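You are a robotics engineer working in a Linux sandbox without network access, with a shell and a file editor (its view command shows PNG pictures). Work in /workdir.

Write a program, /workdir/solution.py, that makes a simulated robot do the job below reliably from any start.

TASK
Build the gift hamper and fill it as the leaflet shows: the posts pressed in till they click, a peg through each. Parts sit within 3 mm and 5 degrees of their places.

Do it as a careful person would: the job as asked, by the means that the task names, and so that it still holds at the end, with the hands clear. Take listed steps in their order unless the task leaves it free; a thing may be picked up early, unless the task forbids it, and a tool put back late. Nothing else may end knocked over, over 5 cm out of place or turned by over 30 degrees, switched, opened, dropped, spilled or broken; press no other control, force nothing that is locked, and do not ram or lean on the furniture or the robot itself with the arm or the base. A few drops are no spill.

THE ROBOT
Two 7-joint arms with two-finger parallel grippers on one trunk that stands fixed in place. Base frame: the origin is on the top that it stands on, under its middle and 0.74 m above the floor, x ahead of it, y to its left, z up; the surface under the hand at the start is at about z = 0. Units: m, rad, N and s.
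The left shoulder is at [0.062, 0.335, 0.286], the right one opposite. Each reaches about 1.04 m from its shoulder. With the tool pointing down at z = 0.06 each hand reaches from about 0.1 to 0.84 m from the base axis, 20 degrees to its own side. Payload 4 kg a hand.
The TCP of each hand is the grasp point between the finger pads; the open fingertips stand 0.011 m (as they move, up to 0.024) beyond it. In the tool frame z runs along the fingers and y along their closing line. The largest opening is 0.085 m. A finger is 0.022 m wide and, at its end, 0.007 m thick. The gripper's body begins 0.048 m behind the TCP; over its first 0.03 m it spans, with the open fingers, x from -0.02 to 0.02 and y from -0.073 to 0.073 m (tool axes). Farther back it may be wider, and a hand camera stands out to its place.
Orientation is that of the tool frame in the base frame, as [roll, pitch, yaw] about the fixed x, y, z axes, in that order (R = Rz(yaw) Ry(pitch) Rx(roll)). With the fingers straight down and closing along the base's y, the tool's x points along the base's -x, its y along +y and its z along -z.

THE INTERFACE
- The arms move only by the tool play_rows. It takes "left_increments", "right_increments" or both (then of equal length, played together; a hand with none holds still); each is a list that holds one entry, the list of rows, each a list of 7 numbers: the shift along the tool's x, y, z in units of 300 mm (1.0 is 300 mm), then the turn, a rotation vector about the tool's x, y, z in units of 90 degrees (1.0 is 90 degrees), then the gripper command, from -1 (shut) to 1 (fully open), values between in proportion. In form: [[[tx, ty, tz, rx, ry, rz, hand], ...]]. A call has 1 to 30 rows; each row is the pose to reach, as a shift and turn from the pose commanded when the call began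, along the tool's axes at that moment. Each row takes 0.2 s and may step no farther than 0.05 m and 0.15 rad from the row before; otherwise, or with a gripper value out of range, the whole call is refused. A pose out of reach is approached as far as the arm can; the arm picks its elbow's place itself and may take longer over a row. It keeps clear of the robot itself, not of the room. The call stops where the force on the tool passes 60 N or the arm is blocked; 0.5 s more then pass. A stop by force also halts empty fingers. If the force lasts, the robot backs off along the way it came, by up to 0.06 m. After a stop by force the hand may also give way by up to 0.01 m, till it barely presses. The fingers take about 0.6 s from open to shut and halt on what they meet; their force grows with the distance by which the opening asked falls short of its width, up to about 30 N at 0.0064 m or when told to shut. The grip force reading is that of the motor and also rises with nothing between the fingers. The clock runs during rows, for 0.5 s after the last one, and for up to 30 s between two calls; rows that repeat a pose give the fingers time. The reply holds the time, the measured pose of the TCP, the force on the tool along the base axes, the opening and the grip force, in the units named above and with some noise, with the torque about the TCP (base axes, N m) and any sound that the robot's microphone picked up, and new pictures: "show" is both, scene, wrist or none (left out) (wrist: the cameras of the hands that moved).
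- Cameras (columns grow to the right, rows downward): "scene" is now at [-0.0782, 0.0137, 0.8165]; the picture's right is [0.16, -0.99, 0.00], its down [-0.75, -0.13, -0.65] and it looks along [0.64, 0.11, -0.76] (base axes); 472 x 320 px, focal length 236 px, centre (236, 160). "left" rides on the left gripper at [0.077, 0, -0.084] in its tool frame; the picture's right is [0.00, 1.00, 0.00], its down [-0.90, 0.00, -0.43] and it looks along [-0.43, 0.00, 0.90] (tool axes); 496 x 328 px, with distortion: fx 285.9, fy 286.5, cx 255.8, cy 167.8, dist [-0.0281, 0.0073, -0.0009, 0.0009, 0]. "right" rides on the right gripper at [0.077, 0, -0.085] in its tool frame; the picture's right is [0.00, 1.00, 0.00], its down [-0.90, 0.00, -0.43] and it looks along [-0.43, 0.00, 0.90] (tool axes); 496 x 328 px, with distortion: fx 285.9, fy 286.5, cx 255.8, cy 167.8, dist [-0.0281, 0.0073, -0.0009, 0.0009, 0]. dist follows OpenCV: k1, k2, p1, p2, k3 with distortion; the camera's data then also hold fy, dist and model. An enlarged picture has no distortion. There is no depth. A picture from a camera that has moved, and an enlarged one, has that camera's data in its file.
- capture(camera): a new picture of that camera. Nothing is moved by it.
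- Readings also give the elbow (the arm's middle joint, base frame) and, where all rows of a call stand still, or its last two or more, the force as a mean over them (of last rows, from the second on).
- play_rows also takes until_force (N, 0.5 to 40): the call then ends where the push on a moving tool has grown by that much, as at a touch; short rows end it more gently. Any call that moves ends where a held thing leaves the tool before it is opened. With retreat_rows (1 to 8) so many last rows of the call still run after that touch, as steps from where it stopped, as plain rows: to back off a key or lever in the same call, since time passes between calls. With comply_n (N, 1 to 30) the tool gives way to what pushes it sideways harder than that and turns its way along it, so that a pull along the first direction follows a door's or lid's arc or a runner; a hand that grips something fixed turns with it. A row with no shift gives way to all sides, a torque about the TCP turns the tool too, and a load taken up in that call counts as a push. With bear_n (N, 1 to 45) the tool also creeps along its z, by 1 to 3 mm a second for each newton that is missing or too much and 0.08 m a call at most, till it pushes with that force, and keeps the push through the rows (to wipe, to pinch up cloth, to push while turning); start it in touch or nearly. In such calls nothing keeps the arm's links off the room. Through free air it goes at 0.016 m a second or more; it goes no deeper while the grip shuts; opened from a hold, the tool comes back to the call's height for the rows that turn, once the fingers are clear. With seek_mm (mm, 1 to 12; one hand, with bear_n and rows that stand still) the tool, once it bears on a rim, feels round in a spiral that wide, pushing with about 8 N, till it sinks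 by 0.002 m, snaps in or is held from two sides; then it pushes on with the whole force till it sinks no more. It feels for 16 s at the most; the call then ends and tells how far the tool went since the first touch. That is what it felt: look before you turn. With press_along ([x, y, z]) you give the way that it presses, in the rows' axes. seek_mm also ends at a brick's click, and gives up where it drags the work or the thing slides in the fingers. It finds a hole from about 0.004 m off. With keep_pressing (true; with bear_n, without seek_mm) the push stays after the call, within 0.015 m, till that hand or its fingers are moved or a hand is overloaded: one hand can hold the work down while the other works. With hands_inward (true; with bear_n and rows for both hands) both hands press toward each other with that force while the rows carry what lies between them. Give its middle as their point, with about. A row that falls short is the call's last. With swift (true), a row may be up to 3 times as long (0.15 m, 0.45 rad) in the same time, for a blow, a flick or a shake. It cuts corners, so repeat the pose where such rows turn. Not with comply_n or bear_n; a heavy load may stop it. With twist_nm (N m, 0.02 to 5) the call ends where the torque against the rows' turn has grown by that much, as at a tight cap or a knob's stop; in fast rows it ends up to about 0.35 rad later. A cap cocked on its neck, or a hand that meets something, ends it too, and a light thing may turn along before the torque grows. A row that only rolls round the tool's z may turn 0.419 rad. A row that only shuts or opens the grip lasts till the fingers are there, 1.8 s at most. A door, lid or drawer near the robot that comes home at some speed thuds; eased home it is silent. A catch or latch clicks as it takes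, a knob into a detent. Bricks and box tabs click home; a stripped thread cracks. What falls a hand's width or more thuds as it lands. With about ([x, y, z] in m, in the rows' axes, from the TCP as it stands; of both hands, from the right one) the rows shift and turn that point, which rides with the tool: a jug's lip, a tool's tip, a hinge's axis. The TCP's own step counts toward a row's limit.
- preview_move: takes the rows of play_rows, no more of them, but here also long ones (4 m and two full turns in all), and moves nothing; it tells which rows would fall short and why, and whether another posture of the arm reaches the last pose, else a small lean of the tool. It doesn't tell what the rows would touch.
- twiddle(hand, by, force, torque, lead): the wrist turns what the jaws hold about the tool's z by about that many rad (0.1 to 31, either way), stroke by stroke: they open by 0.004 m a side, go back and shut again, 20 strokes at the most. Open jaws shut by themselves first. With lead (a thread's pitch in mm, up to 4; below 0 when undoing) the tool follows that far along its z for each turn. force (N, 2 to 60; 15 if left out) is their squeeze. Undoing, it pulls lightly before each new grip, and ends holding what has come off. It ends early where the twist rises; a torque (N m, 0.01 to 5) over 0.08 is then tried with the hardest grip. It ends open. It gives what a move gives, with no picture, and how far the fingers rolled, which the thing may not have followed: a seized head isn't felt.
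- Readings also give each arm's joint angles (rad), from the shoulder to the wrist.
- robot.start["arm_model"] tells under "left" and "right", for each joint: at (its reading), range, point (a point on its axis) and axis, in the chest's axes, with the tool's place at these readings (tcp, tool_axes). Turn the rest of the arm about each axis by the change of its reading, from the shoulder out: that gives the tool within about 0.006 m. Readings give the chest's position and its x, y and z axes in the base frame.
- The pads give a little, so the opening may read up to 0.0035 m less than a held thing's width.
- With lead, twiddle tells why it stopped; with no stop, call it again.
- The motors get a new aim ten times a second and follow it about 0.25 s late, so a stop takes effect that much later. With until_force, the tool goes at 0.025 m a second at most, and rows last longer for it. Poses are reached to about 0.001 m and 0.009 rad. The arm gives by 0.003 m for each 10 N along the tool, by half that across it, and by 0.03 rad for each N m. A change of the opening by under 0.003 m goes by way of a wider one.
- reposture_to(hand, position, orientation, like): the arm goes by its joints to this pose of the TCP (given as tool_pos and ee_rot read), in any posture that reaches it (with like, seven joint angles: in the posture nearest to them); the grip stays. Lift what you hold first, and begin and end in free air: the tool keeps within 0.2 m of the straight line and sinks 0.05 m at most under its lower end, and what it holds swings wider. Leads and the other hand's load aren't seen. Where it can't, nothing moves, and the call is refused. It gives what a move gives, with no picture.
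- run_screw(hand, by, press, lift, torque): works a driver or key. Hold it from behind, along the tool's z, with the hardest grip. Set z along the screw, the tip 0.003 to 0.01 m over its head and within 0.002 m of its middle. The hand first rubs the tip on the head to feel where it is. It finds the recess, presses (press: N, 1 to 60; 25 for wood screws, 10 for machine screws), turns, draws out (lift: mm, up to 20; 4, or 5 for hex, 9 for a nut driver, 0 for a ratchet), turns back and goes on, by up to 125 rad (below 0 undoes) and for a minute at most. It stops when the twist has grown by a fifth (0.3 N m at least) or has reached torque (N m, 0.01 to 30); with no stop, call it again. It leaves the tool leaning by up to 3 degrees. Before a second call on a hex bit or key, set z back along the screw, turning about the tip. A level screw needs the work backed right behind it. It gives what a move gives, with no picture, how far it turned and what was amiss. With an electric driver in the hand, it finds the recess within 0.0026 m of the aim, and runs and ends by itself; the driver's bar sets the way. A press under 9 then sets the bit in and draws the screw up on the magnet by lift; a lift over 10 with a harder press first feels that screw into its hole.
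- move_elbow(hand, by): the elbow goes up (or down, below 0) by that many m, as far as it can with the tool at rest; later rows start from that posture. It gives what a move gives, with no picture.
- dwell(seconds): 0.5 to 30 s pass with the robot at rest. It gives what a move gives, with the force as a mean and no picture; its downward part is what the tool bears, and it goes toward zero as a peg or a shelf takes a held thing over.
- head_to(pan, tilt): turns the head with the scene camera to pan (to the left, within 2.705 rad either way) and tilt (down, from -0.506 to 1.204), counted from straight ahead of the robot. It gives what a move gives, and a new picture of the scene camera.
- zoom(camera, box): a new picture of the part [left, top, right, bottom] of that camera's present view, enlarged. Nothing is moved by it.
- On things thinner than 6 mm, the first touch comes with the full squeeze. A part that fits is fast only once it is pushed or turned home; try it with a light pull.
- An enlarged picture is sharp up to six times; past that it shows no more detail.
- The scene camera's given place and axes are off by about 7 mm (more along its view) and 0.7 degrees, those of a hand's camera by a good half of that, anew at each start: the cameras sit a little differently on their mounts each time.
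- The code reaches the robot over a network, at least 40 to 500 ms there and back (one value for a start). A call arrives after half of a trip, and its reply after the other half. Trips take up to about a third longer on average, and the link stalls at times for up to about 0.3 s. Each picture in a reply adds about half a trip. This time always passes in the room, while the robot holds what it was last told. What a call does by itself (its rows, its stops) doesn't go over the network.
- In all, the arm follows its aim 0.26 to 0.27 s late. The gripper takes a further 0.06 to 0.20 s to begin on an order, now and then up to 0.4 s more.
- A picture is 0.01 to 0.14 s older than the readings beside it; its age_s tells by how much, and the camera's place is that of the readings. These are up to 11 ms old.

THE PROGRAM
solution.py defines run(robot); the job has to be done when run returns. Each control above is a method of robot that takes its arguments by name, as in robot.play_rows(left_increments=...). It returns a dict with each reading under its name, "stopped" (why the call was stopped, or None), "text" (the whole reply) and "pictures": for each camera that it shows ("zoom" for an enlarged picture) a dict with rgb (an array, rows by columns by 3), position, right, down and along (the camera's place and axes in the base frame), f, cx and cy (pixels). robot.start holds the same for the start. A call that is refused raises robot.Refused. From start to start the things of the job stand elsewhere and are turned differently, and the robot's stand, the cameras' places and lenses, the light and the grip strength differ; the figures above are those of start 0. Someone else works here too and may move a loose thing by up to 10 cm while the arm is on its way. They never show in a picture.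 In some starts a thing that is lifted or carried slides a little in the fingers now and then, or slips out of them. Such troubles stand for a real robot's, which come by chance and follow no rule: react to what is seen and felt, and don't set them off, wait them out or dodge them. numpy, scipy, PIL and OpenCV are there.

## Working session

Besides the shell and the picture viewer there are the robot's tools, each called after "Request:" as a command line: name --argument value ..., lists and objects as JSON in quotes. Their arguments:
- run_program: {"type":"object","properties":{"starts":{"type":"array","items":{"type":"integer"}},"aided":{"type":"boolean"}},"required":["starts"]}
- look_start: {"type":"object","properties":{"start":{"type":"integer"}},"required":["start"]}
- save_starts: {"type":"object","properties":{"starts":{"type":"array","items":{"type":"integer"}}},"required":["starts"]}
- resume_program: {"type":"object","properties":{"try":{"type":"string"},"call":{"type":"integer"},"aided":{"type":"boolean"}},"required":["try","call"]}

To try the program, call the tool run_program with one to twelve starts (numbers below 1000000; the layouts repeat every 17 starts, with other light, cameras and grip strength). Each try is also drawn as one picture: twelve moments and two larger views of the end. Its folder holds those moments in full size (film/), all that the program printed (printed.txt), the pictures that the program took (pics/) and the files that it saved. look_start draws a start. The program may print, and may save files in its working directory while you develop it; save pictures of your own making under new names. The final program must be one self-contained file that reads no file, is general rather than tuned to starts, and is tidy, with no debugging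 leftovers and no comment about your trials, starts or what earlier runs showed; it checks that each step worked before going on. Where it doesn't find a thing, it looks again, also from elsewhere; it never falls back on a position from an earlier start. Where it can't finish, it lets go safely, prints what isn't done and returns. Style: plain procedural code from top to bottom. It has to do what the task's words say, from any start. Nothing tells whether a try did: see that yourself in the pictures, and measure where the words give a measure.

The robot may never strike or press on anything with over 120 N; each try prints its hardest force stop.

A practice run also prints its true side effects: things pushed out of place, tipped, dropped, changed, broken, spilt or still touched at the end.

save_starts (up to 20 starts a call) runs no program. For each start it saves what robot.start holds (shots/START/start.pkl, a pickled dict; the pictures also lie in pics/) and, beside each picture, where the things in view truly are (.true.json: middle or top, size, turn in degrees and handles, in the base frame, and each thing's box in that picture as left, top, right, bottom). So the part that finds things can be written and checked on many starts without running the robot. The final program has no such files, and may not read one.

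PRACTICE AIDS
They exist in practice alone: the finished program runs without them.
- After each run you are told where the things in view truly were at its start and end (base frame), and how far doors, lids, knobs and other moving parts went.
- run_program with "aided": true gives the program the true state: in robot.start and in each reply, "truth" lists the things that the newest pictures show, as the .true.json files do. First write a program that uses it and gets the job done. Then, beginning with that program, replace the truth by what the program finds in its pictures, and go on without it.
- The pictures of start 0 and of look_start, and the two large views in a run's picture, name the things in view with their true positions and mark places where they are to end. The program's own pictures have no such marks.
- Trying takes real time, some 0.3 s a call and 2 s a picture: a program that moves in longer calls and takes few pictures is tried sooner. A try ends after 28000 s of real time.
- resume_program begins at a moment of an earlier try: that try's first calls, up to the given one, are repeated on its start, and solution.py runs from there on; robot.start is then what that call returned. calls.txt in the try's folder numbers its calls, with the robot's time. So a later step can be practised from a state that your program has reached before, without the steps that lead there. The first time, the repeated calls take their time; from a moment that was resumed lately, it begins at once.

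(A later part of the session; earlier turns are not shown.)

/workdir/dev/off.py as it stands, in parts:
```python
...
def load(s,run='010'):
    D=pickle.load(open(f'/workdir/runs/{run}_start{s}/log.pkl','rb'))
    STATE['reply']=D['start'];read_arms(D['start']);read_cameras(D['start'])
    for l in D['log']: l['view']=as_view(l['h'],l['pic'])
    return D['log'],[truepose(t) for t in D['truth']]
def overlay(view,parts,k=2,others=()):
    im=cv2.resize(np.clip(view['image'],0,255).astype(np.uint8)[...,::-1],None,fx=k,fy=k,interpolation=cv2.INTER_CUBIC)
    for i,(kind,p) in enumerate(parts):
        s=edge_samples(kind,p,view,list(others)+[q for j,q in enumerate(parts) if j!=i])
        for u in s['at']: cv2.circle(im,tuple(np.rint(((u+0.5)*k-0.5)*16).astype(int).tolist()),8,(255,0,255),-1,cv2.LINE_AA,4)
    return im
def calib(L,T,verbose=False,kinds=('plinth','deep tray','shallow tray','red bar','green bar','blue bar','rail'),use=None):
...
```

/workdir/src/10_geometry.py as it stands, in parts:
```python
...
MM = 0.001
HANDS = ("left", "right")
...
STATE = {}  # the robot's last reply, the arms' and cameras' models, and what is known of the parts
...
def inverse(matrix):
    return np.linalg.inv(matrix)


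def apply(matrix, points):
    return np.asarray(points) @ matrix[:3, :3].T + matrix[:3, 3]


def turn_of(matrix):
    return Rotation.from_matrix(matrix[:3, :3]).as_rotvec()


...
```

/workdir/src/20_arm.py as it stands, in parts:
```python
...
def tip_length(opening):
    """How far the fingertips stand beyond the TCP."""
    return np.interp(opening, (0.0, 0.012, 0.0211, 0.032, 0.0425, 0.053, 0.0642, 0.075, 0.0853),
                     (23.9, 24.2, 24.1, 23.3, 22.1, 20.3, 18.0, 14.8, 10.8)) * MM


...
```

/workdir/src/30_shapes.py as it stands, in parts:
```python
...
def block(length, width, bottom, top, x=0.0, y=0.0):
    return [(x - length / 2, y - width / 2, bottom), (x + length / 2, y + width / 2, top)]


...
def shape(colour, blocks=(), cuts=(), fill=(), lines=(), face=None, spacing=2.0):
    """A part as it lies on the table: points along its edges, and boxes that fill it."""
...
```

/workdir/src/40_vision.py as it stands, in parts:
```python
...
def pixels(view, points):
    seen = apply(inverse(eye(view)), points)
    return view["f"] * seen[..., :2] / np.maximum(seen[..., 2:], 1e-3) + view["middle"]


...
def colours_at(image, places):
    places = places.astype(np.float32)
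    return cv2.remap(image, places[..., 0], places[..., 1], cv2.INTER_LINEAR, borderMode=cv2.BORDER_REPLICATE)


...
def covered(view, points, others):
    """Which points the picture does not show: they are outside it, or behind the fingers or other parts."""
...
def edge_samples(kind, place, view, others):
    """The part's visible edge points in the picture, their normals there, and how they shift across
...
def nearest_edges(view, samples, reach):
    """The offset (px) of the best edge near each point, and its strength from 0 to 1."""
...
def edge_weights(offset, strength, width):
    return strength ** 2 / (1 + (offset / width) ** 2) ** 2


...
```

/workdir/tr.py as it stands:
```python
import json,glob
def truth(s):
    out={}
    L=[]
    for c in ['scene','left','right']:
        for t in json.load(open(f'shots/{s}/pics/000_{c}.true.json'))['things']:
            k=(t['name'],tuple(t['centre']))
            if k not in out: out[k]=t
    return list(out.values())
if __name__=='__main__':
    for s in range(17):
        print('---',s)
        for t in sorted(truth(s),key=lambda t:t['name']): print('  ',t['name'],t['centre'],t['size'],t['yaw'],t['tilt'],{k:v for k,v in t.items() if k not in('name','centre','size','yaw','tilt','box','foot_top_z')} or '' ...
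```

View /workdir/pics/a.png

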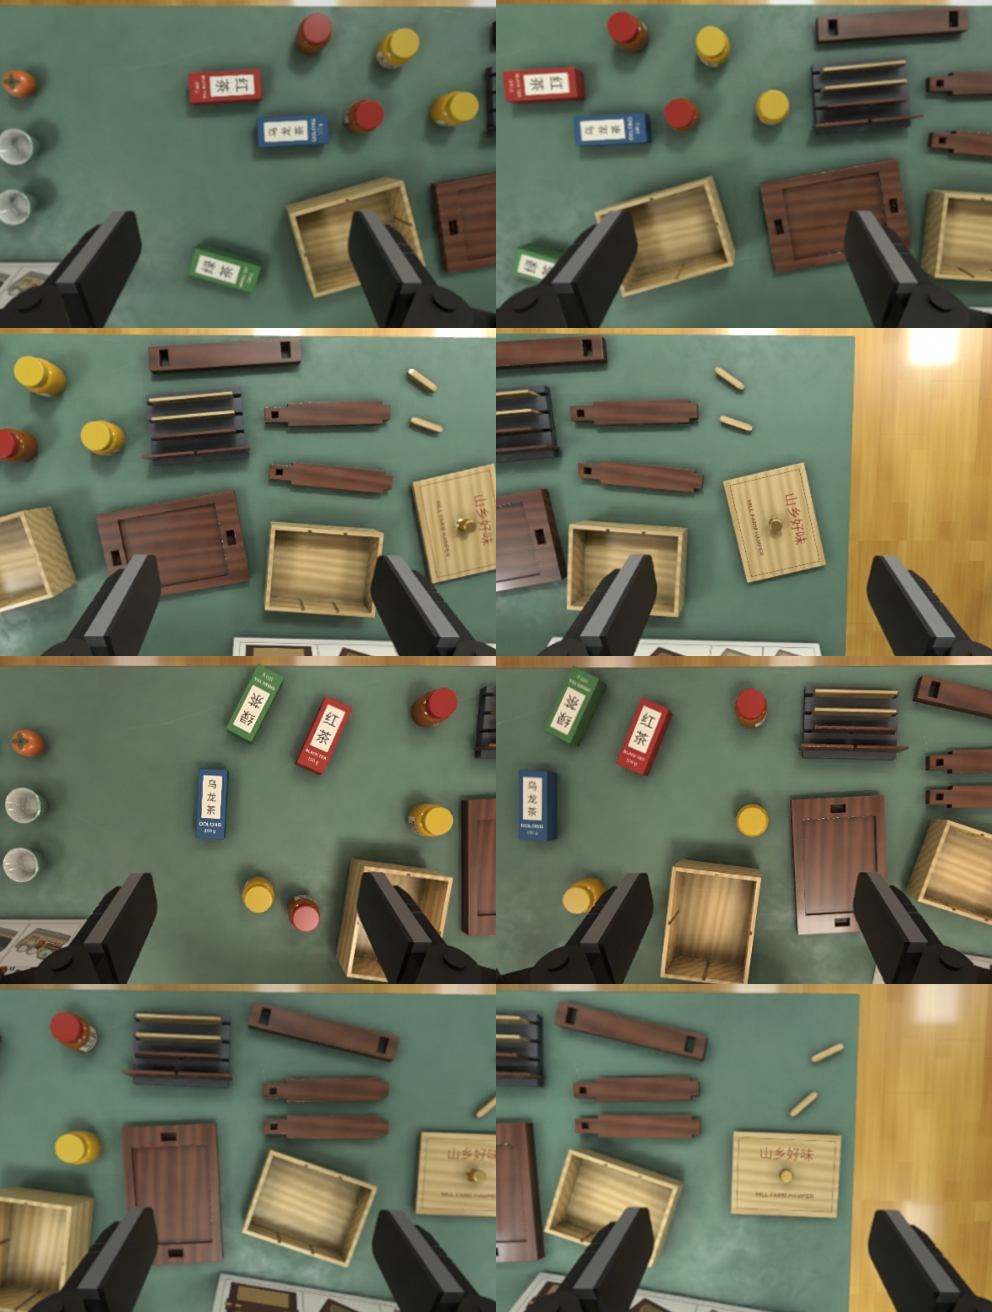

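View /workdir/pics/leaf2.png

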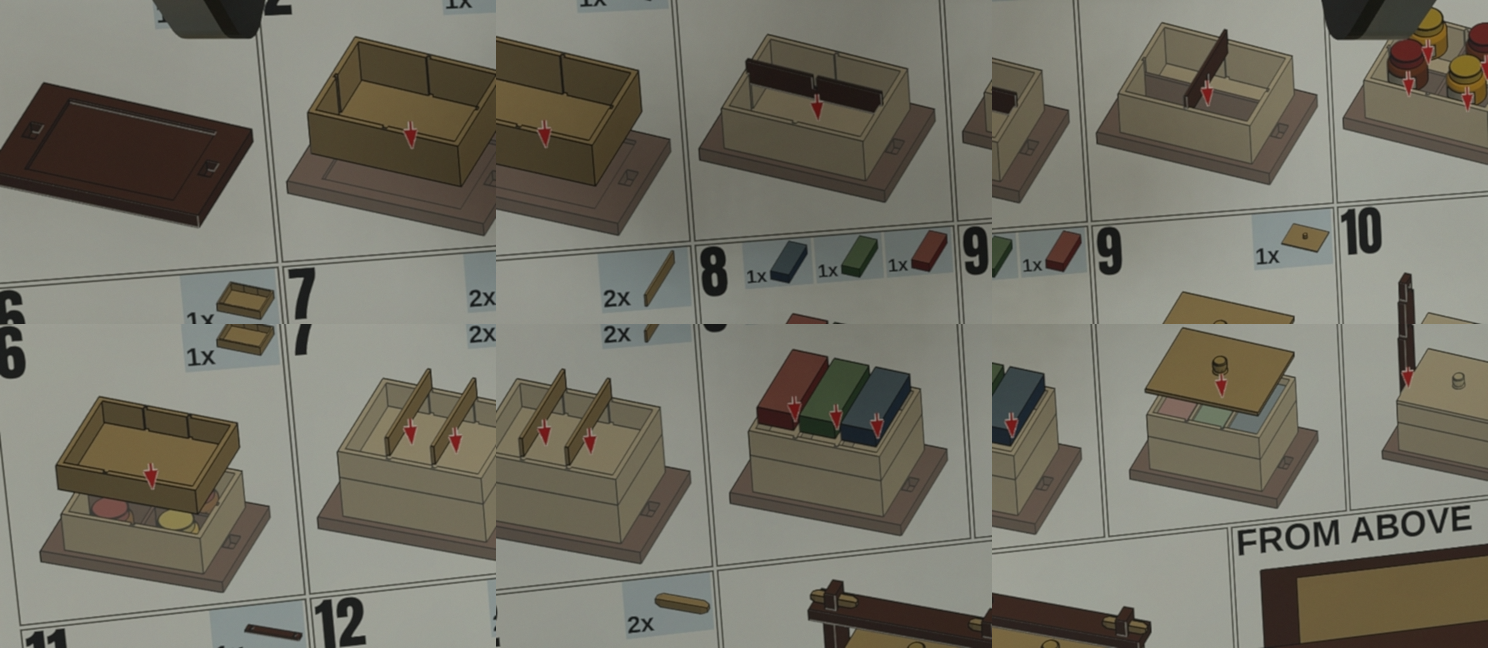

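```bash
cd /workdir && python3 tr.py | head -40; python3 - <<'E'
import json
t=json.load(open('shots/0/pics/000_scene.true.json'))
print(type(t)); 
for x in (t if isinstance(t,list) else t.get('things',t))[:16]: print(x)
E
```

```text
--- 0
   bamboo peg [0.699, -0.253, 0.005] [0.05, 0.009, 0.009] -108.0 0 
   blue tea bar [0.642, 0.46, 0.012] [0.043, 0.104, 0.024] 3.0 0 
   deep hamper tray [0.491, 0.374, 0.03] [0.16, 0.124, 0.059] 106.0 0 
   green tea bar [0.432, 0.561, 0.012] [0.043, 0.104, 0.024] -17.0 0 
   hamper lid [0.549, -0.313, 0.014] [0.16, 0.124, 0.028] -167.0 0 
   hamper plinth [0.512, 0.126, 0.008] [0.21, 0.14, 0.016] 100.0 0 
   long notched divider [0.654, 0.087, 0.02] [0.153, 0.004, 0.03] 95.0 0 
   plain divider [0.732, 0.094, 0.018] [0.117, 0.004, 0.025] 95.0 0 
   plain divider [0.706, 0.092, 0.018] [0.117, 0.004, 0.025] 95.0 0 
   red tea bar [0.706, 0.559, 0.012] [0.043, 0.104, 0.024] -177.0 0 
   shallow hamper tray [0.484, -0.096, 0.021] [0.16, 0.124, 0.041] 86.0 0 
   short notched divider [0.68, 0.089, 0.02] [0.117, 0.004, 0.03] 95.0 0 
   small dark honey jar [0.663, 0.355, 0.021] [0.048, 0.048, 0.042] 152.0 0 
   small dark honey jar [0.78, 0.431, 0.021] [0.048, 0.048, 0.042] 68.0 0 
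   small pale honey jar [0.675, 0.224, 0.021] [0.048, 0.048, 0.042] -88.0 0 
   small pale honey jar [0.76, 0.31, 0.021] [0.048, 0.048, 0.042] -124.0 0 
--- 1
   bamboo peg [0.729, -0.249, 0.005] [0.05, 0.009, 0.009] 38.0 0 
   blue tea bar [0.587, 0.622, 0.012] [0.043, 0.104, 0.024] -50.0 0 
   deep hamper tray [0.461, 0.346, 0.03] [0.16, 0.124, 0.059] -21.0 0 
   green tea bar [0.455, 0.473, 0.012] [0.043, 0.104, 0.024] 92.0 0 
   hamper lid [0.513, -0.309, 0.014] [0.16, 0.124, 0.028] -109.0 0 
   hamper plinth [0.516, 0.107, 0.008] [0.21, 0.14, 0.016] 91.0 0 
   long notched divider [0.656, 0.122, 0.02] [0.153, 0.004, 0.03] 86.0 0 
   plain divider [0.734, 0.116, 0.018] [0.117, 0.004, 0.025] 86.0 0 
   plain divider [0.708, 0.118, 0.018] [0.117, 0.004, 0.025] 86.0 0 
   red tea bar [0.733, 0.537, 0.012] [0.043, 0.104, 0.024] 50.0 0 
   shallow hamper tray [0.509, -0.113, 0.021] [0.16, 0.124, 0.041] 85.0 0 
   short notched divider [0.682, 0.12, 0.02] [0.117, 0.004, 0.03] 86.0 0 
   small dark honey jar [0.751, 0.279, 0.021] [0.048, 0.048, 0.042] 145.0 0 
   small dark honey jar [0.435, 0.589, 0.021] [0.048, 0.048, 0.042] -38.0 0 
   small pale honey jar [0.623, 0.436, 0.021] [0.048, 0.048, 0.042] -36.0 0 
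   small pale honey jar [0.722, 0.382, 0.021] [0.048, 0.048, 0.042] 61.0 0 
--- 2
   bamboo peg [0.715, -0.363, 0.005] [0.05, 0.009, 0.009] 98.0 0 
   blue tea bar [0.62, 0.491, 0.012] [0.043, 0.104, 0.024] 162.0 0 
   deep hamper tray [0.439, 0.335, 0.03] [0.16, 0.124, 0.059] -84.0 0 
   green tea bar [0.502, 0.506, 0.012] [0.043, 0.104, 0.024] 85.0 0 
   hamper lid [0.588, -0.304, 0.014] [0.16, 0.124, 0.028] -73.0 0 
<class 'dict'>
{'name': 'hamper plinth', 'centre': [0.512, 0.126, 0.008], 'size': [0.21, 0.14, 0.016], 'yaw': 100.0, 'tilt': 0, 'foot_top_z': [0.0, 0.016], 'box': [205, 162, 257, 191]}
{'name': 'deep hamper tray', 'centre': [0.491, 0.374, 0.03], 'size': [0.16, 0.124, 0.059], 'yaw': 106.0, 'tilt': 0, 'foot_top_z': [0.0, 0.059], 'box': [150, 152, 193, 184]}
{'name': 'shallow hamper tray', 'centre': [0.484, -0.096, 0.021], 'size': [0.16, 0.124, 0.041], 'yaw': 86.0, 'tilt': 0, 'foot_top_z': [0.0, 0.041], 'box': [261, 169, 304, 205]}
{'name': 'long notched divider', 'centre': [0.654, 0.087, 0.02], 'size': [0.153, 0.004, 0.03], 'yaw': 95.0, 'tilt': 0, 'foot_top_z': [0.005, 0.035], 'box': [228, 148, 261, 154]}
{'name': 'short notched divider', 'centre': [0.68, 0.089, 0.02], 'size': [0.117, 0.004, 0.03], 'yaw': 95.0, 'tilt': 0, 'foot_top_z': [0.005, 0.035], 'box': [232, 144, 256, 149]}
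{'name': 'plain divider', 'centre': [0.732, 0.094, 0.018], 'size': [0.117, 0.004, 0.025], 'yaw': 95.0, 'tilt': 0, 'foot_top_z': [0.005, 0.03], 'box': [233, 137, 257, 141]}
{'name': 'plain divider', 'centre': [0.706, 0.092, 0.018], 'size': [0.117, 0.004, 0.025], 'yaw': 95.0, 'tilt': 0, 'foot_top_z': [0.005, 0.03], 'box': [233, 141, 254, 145]}
{'name': 'small dark honey jar', 'centre': [0.663, 0.355, 0.021], 'size': [0.048, 0.048, 0.042], 'yaw': 152.0, 'tilt': 0, 'foot_top_z': [0.0, 0.042], 'box': [184, 137, 194, 149]}
{'name': 'small dark honey jar', 'centre': [0.78, 0.431, 0.021], 'size': [0.048, 0.048, 0.042], 'yaw': 68.0, 'tilt': 0, 'foot_top_z': [0.0, 0.042], 'box': [176, 119, 186, 131]}
{'name': 'small pale honey jar', 'centre': [0.675, 0.224, 0.021], 'size': [0.048, 0.048, 0.042], 'yaw': -88.0, 'tilt': 0, 'foot_top_z': [0.0, 0.042], 'box': [211, 138, 222, 151]}
{'name': 'small pale honey jar', 'centre': [0.76, 0.31, 0.021], 'size': [0.048, 0.048, 0.042], 'yaw': -124.0, 'tilt': 0, 'foot_top_z': [0.0, 0.042], 'box': [198, 125, 208, 136]}
{'name': 'red tea bar', 'centre': [0.706, 0.559, 0.012], 'size': [0.043, 0.104, 0.024], 'yaw': -177.0, 'tilt': 0, 'foot_top_z': [0.0, 0.024], 'box': [140, 128, 164, 139]}
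{'name': 'green tea bar', 'centre': [0.432, 0.561, 0.012], 'size': [0.043, 0.104, 0.024], 'yaw': -17.0, 'tilt': 0, 'foot_top_z': [0.0, 0.024], 'box': [123, 169, 139, 178]}
{'name': 'blue tea bar', 'centre': [0.642, 0.46, 0.012], 'size': [0.043, 0.104, 0.024], 'yaw': 3.0, 'tilt': 0, 'foot_top_z': [0.0, 0.024], 'box': [154, 139, 179, 150]}
{'name': 'hamper lid', 'centre': [0.549, -0.313, 0.014], 'size': [0.16, 0.124, 0.028], 'yaw': -167.0, 'tilt': 0, 'foot_top_z': [0.0, 0.029], 'box': [315, 166, 357, 200]}
{'name': 'bamboo peg', 'centre': [0.699, -0.253, 0.005], 'size': [0.05, 0.009, 0.009], 'yaw': -108.0, 'tilt': 0, 'foot_top_z': [0.0, 0.009]}Traceback (most recent call last):
  File "/workdir/tr.py", line 13, in <module>
    for t in sorted(truth(s),key=lambda t:t['name']): print('  ',t['name'],t['centre'],t['size'],t['yaw'],t['tilt'],{k:v for k,v in t.items() if k not in('name','centre','size','yaw','tilt','box','foot_top_z')} or '')
                                                      ~~~~~^^^^^^^^^^^^^^^^^^^^^^^^^^^^^^^^^^^^^^^^^^^^^^^^^^^^^^^^^^^^^^^^^^^^^^^^^^^^^^^^^^^^^^^^^^^^^^^^^^^^^^^^^^^^^^^^^^^^^^^^^^^^^^^^^^^^^^^^^^^^^^^^^^^^^^^^^^^^^^
BrokenPipeError: [Errno 32] Broken pipe
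```

```bash
cd /workdir && tail -32 runs/006_start22/solution.py; ls runs/006_start22/pics; python3 - <<'E'
import cv2,numpy as np
ims=[]
for s in range(17):
    im=cv2.imread(f'shots/{s}/pics/000_scene.png')[100:320,40:420].copy()
    cv2.putText(im,str(s),(5,20),0,0.7,(0,255,255),2);ims.append(im)
ims+= [ims[0]*0]*3
cv2.imwrite('pics/a.png',np.vstack([np.hstack(ims[i:i+4]) for i in range(0,20,4)]))
E
```

```text
    return out
def best(h,p,R):
    qs=postures(h,p,R);rng=S[h]['rng']
    def c(q):
        m=np.minimum(q-rng[:,0],rng[:,1]-q).min()
        return fk(h,q)[2][3][2]+min(m,0.4)
    return max(qs,key=c) if qs else None
def repost(robot,h,p,R):
    q=best(h,p,R);print('like',q)
    S['r']=robot.reposture_to(hand=h,position=list(map(float,p)),orientation=list(Rot.from_matrix(R).as_euler('xyz')),like=list(map(float,q)))
    brief(h)
def brief(h):
    r=S['r']
    print(r['time'],h,r[h+'_tool_pos'],r[h+'_ee_rot'],'F',r[h+'_force'],'T',r[h+'_ft_torque'],'open',r[h+'_opening'],r[h+'_grasp_force'],'q',r[h+'_joint angles'],r['stopped'],[l for l in r['text'].split('\n') if not l.startswith(('left_','right_','chest','head','time'))])
def move(robot,h,p,R,g=1,show=None,**kw):
    st=S['r']
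    p0=np.array(st[h+'_tool_pos']);R0=Rm(st[h+'_ee_rot'])
    d=R0.T@(np.array(p)-p0); w=Rot.from_matrix(R0.T@R).as_rotvec()
    n=int(max(np.linalg.norm(d)/0.04,np.linalg.norm(w)/0.13))+1
    rows=[list(d*k/n/0.3)+list(w*k/n/(np.pi/2))+[g] for k in range(1,n+1)]
    kw[h+'_increments']=[rows]
    if show: kw['show']=show
    S['r']=robot.play_rows(**kw)
    brief(h)
    return S['r']
def run(robot):
    setup(robot.start)
    repost(robot,'right',[0.42,-0.17,0.3],down(np.pi,-0.55))
    r=robot.capture(camera='right')
    for y in (70,150):
      for x in (100,200,300):
        r=robot.zoom(camera='right',box=[x,y,x+135,y+90])
000_left.json
000_left.png
000_right.json
000_right.png
000_scene.json
000_scene.png
003_right.json
003_right.png
004_zoom.json
004_zoom.png
005_zoom.json
005_zoom.png
006_zoom.json
006_zoom.png
007_zoom.json
007_zoom.png
008_zoom.json
008_zoom.png
009_zoom.json
009_zoom.png
```

View /workdir/pics/a.png

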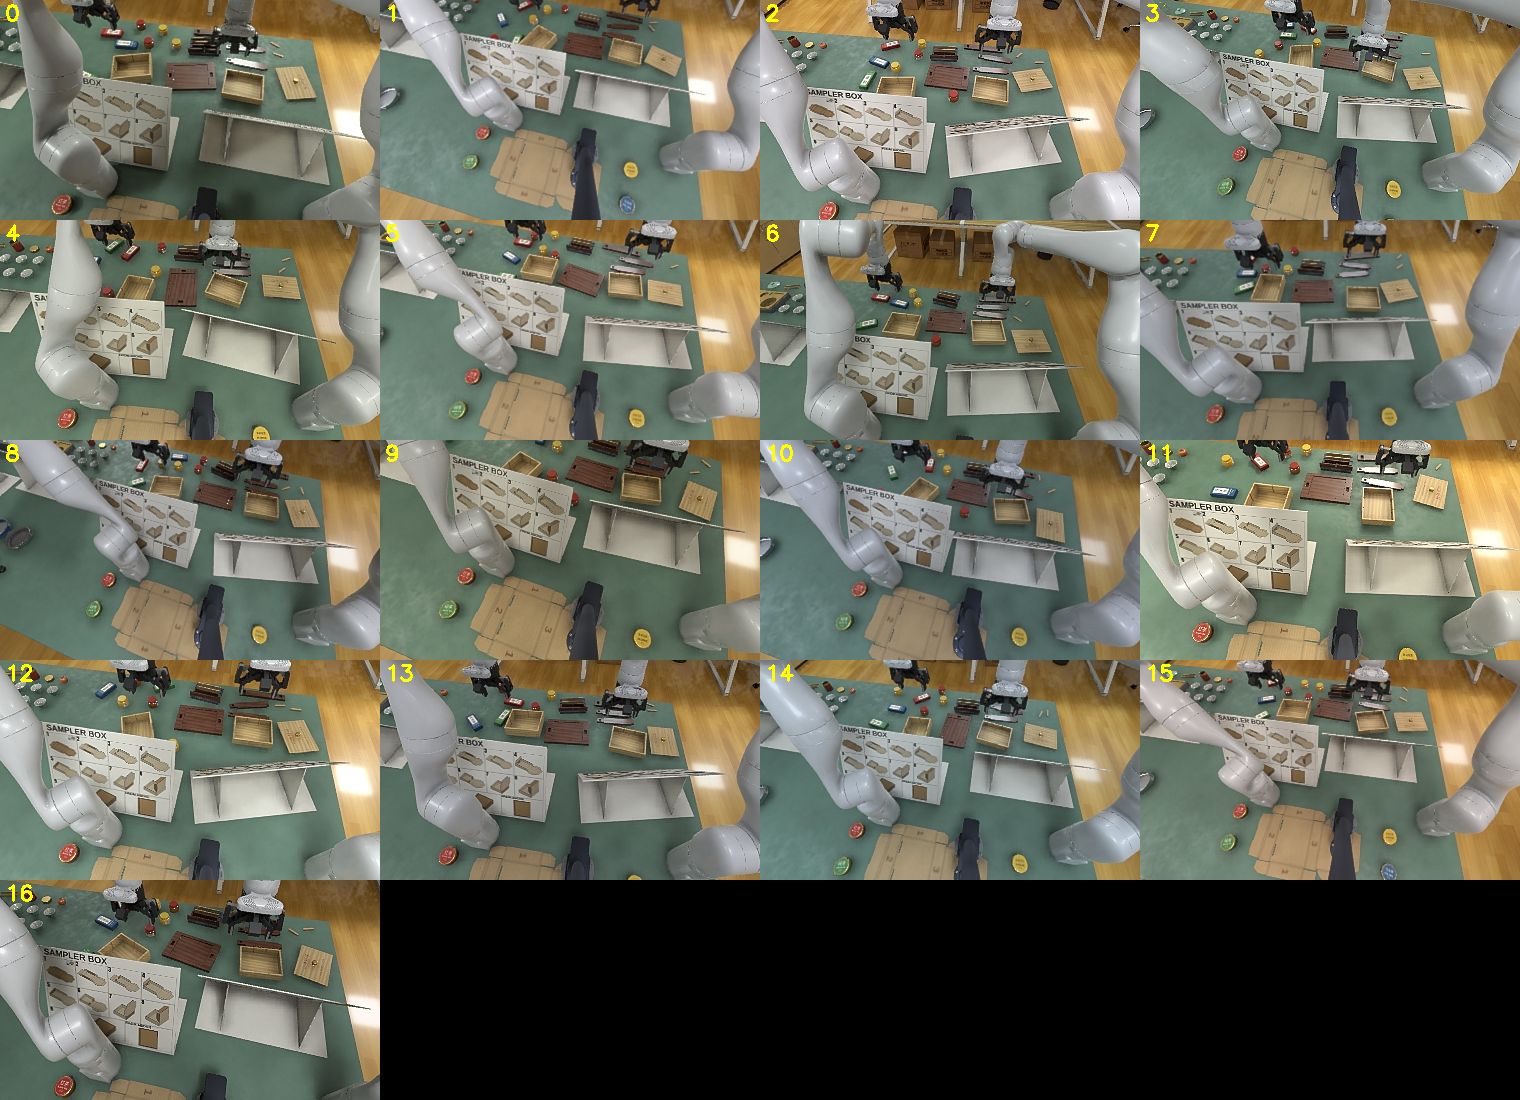

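```bash
cd /workdir && cat > dev/t3.py <<'E'
exec(open('dev/off.py').read())
from collections import defaultdict
def tints(image):
    l=np.log(cv2.GaussianBlur(image,(0,0),0.8)+6)
    return np.dstack([l[...,0]-l[...,1],l[...,2]-l[...,1],l.mean(2)])
D=defaultdict(list)
for s in (0,1,2,4,7,8,9,11,13,14):
    L,T=load(s);calib(L,T)
    for l in L[:4]:
        v=l['view'];t=tints(v['image'])
        m=np.median(t[(t[...,0]<-0.1)&(t[...,2]>3.8)],0)
        if l is L[0] or l is L[1]: print(s,m.round(2),end=' ')
        t=t-m
        for k,p in T:
            S=SHAPES[k];lo,hi=S['low'],S['high']
            if 'divider' in k: P=np.c_[np.linspace(-.04,.04,20),np.zeros(20),np.full(20,hi[2])]
            elif 'jar' in k: P=np.c_[np.random.uniform(-.012,.012,(30,2)),np.full(30,hi[2])]
            elif 'bar' in k: P=np.c_[np.random.uniform(-.045,.045,30),np.random.choice([-.018,.018],30),np.full(30,hi[2])]
            else: P=np.c_[np.random.uniform(lo[:2]*.7,hi[:2]*.7,(30,2)),np.full(30,S['face'])]
            P=apply(p,P)
            if covered(v,P+[0,0,.001],[]).any(): continue
            D[k].append(np.median(colours_at(t,pixels(v,P)[None])[0],0))
    print()
for k,v in D.items():
    print(k,len(v),*np.percentile(v,[0,10,50,90,100],axis=0).T.round(2))
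E
python3 dev/t3.py
```

```text
0 [-0.22 -0.16  4.67] 0 [-0.21 -0.15  4.74] 
1 [-0.24 -0.07  4.55] 1 [-0.23 -0.06  4.64] 
2 [-0.2  -0.11  4.89] 2 [-0.16 -0.1   4.95] 
4 [-0.14 -0.19  4.67] 4 [-0.22 -0.15  4.71] 
7 [-0.26 -0.07  4.68] 7 [-0.27 -0.05  4.74] 
8 [-0.2  -0.1   4.77] 8 [-0.19 -0.1   4.6 ] 
9 [-0.22 -0.12  4.79] 9 [-0.19 -0.16  4.65] 
11 [-0.16 -0.19  4.92] 11 [-0.19 -0.16  4.87] 
13 [-0.24 -0.13  4.66] 13 [-0.21 -0.09  4.85] 
14 [-0.24 -0.09  4.92] 14 [-0.23 -0.1   4.71] 
dark jar 42 [0.39 0.81 1.17 1.23 1.31] [-0.02 -0.    0.02  0.09  0.13] [-0.47 -0.38 -0.32 -0.    0.55]
pale jar 46 [0.23 0.32 0.36 0.36 0.37] [-0.9  -0.87 -0.79 -0.67 -0.53] [0.12 0.16 0.21 0.27 0.36]
red bar 20 [0.94 0.95 1.01 1.06 1.14] [0.02 0.02 0.03 0.04 0.05] [-0.31 -0.26 -0.21 -0.18 -0.17]
green bar 13 [-0.18 -0.17 -0.16 -0.14 -0.14] [-0.31 -0.28 -0.27 -0.24 -0.24] [-0.2  -0.18 -0.11 -0.06 -0.  ]
blue bar 19 [-0.16 -0.14 -0.13 -0.1  -0.06] [0.34 0.37 0.39 0.41 0.41] [-0.24 -0.19 -0.16 -0.12 -0.02]
shallow tray 5 [0.33 0.33 0.34 0.35 0.36] [-0.23 -0.22 -0.19 -0.16 -0.16] [0.17 0.19 0.24 0.38 0.38]
long divider 20 [0.44 0.45 0.47 0.48 0.49] [-0.03 -0.02 -0.01  0.    0.01] [-0.47 -0.45 -0.41 -0.36 -0.28]
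short divider 20 [0.43 0.45 0.47 0.49 0.5 ] [-0.04 -0.02 -0.01  0.01  0.02] [-0.47 -0.42 -0.36 -0.32 -0.28]
plain divider 40 [0.26 0.29 0.31 0.33 0.33] [-0.17 -0.14 -0.12 -0.09 -0.09] [0.17 0.24 0.29 0.36 0.43]
peg 21 [0.28 0.3  0.33 0.33 0.34] [-0.2  -0.19 -0.17 -0.15 -0.12] [0.28 0.32 0.38 0.45 0.46]
rail 18 [0.43 0.44 0.51 0.55 0.61] [-0.13 -0.08 -0.03  0.02  0.03] [-0.53 -0.36 -0.3  -0.1  -0.07]
lid 13 [0.33 0.34 0.34 0.35 0.36] [-0.22 -0.21 -0.19 -0.18 -0.17] [0.29 0.29 0.31 0.36 0.38]
deep tray 6 [0.35 0.35 0.36 0.37 0.37] [-0.24 -0.24 -0.23 -0.2  -0.2 ] [-0.05 -0.05  0.12  0.2   0.22]
plinth 3 [0.5  0.5  0.5  0.51 0.51] [-0.04 -0.04 -0.04 -0.03 -0.03] [-0.29 -0.28 -0.27 -0.25 -0.25]
```

```bash
cd /workdir && cat > dev/t4.py <<'E'
exec(open('dev/off.py').read())
t=tip_length(0.0853)/MM
SHAPES['pads']=shape('x',[block(22,7,t-37,t,0,y) for y in (-46.15,46.15)],spacing=1)
fb=finger_boxes
ims=[]
for s in (0,2):
    finger_boxes=fb
    L,T=load(s);calib(L,T)
    finger_boxes=lambda o:np.array([block(1,1,-200,-199)])*MM
    for i in (0,3):
        v=L[i]['view'];v['image']=255*(v['image']/255).clip(0,1)**0.6
        p,su=fit('pads',v['tool'],[v],(.001,.001,.001,0,0,0))
        o=overlay(v,[('pads',p)],4)[800:]
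        ims.append(np.hstack([o[:,150:620],o[:,1350:1850]]))
cv2.imwrite('pics/a.png',np.vstack([np.hstack(ims[:2]),np.hstack(ims[2:])]))
E
python3 dev/t4.py
```

```text
(no output)
```

View /workdir/pics/a.png

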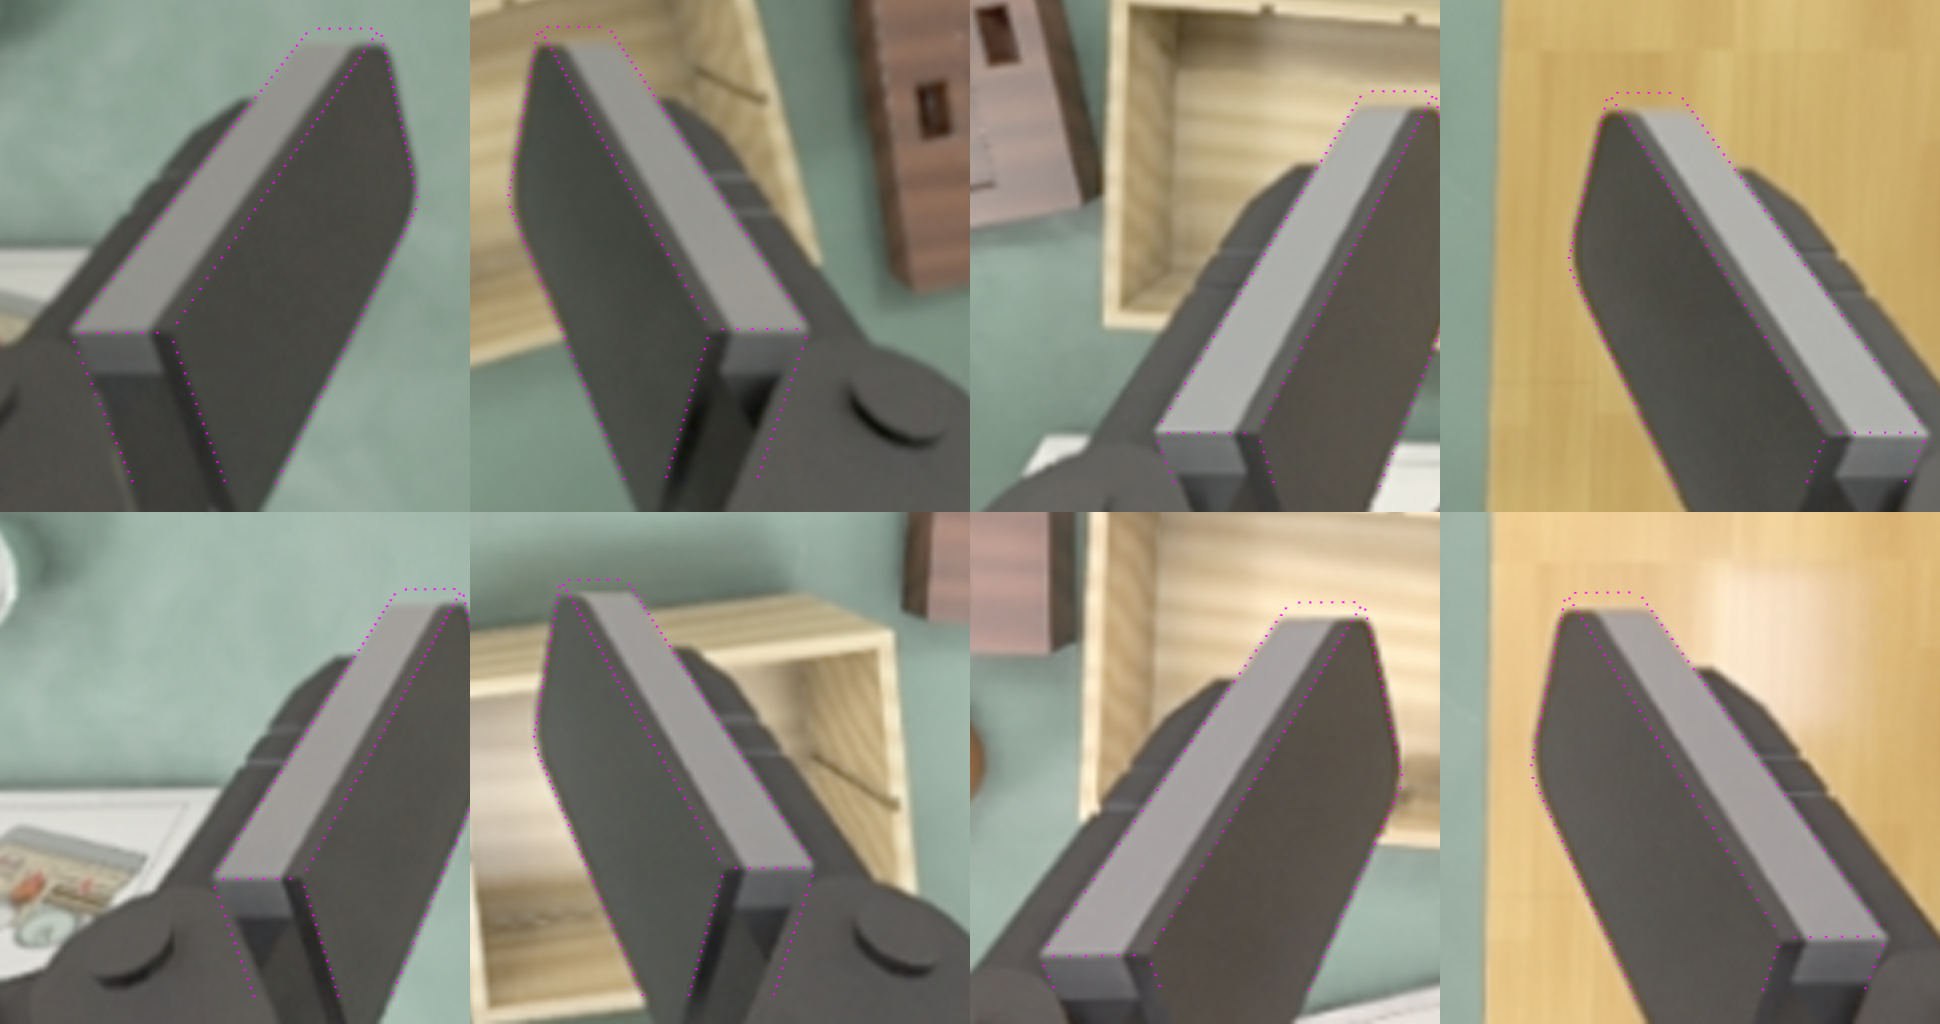

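```bash
cd /workdir && cat > dev/t4.py <<'E'
exec(open('dev/off.py').read())
def padshape(P):
    xo,yo,yi,zt,xb,yf,t=P
    L=[]
    for s in (-1,1):
        for a,b in (((xo,yo,-25),(xo,yo,5)),((xo,yi,-25),(xo,yi,5)),((xo,yi+.3,zt),(xo,yo-.3,zt)),((xb,yf,-20),(xb,yf,6)),((-7,yf,t),(7,yf,t))):
            L.append(np.array([a,b,(0,0,0)])*(1,s,1))
    return shape('x',fill=[block(1,1,-200,-199)],lines=L,spacing=1)
fb=finger_boxes
V=[]
for s in (0,1,2,4,7,8,9,11,13,14):
    L,T=load(s);calib(L,T)
    V.append((s,[l['view'] for l in L[:4]],{h:STATE[h]['mount'].copy() for h in HANDS}))
finger_boxes=lambda o:np.array([block(1,1,-200,-199)])*MM
P=np.array([11,49.65,44.3,-26.2,-11,42.65,10.8])
for it in range(4):
    SHAPES['pads']=padshape(P);A=[];B=[];D=[]
    for s,vs,m in V:
        for h in HANDS:
            STATE[h]['mount']=m[h];vv=[v for v in vs if v['hand']==h]
            p,su=fit('pads',vv[0]['tool'],vv[:1],(.001,.001,.001,.0,.0,0.005))
            d=inverse(vv[0]['tool'])@p;D.append(np.r_[d[:3,3]*1000,turn_of(d)[2]*1000,su])
            for v in vv:
                sm=edge_samples('pads',v['tool']@d,v,[]);o,st=nearest_edges(v,sm,3)
                e=SHAPES['pads']['edge'][sm['index']]%5;sg=np.sign(SHAPES['pads']['points'][sm['index'],1])
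                J=np.zeros((len(o),5))
                for k,ax in enumerate((1,1,2,1,2)): J[e==k,k]=(sm['part'][:,ax]*(sg if ax==1 else 1))[e==k]*MM
                w=np.sqrt(edge_weights(o,st,1.5));A.append(J*w[:,None]);B.append(o*w)
    x=np.linalg.lstsq(np.vstack(A),np.concatenate(B),rcond=None)[0]
    D=np.array(D);print(P.round(2),x.round(2),D.mean(0).round(2),D.std(0).round(2))
    P[[1,2,3,5,6]]+=x
print(D.round(2))
E
python3 dev/t4.py
```

```text
[ 11.    49.65  44.3  -26.2  -11.    42.65  10.8 ] [-0.15  0.06 -0.06  0.19  0.09] [-0.24  0.07  0.02  0.13  0.95] [0.56 0.55 0.16 1.73 0.01]
[ 11.    49.5   44.36 -26.26 -11.    42.84  10.89] [ 0.    0.01 -0.17  0.01  0.21] [-0.25  0.07  0.21  0.12  0.95] [0.56 0.54 0.16 1.08 0.01]
[ 11.    49.5   44.37 -26.43 -11.    42.85  11.1 ] [ 0.    0.   -0.02  0.    0.03] [-0.25  0.07  0.21  0.13  0.95] [0.56 0.55 0.16 1.76 0.01]
[ 11.    49.5   44.37 -26.44 -11.    42.85  11.13] [-0.   -0.    0.   -0.    0.01] [-0.25  0.07  0.21  0.13  0.95] [0.56 0.55 0.16 1.77 0.01]
[[-0.24 -0.03  0.19  2.79  0.95]
 [ 0.54 -0.06  0.32  2.84  0.96]
 [-0.09  0.07 -0.09  0.42  0.95]
 [-0.87  0.87 -0.01  1.85  0.95]
 [-0.71 -0.34  0.43  0.94  0.95]
 [ 0.52  0.43  0.21  1.95  0.95]
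 [-0.32 -0.05  0.26 -3.05  0.95]
 [-1.48  0.17  0.42 -1.06  0.94]
 [-0.13  0.13  0.26 -1.09  0.94]
 [ 0.95 -0.49  0.31 -1.05  0.96]
 [-0.19  0.02  0.15  1.59  0.96]
 [ 0.1  -0.7   0.48 -0.26  0.96]
 [-0.35 -0.24  0.14 -1.06  0.95]
 [-0.74  1.38  0.08  1.99  0.94]
 [-0.32 -0.2   0.08 -0.04  0.95]
 [ 0.15 -0.84  0.25 -2.77  0.95]
 [-0.12  0.24 -0.04 -0.17  0.96]
 [-1.22 -0.35  0.07  1.21  0.96]
 [-0.11  0.11  0.29 -3.04  0.95]
 [-0.38  1.2   0.37  0.56  0.95]]
```

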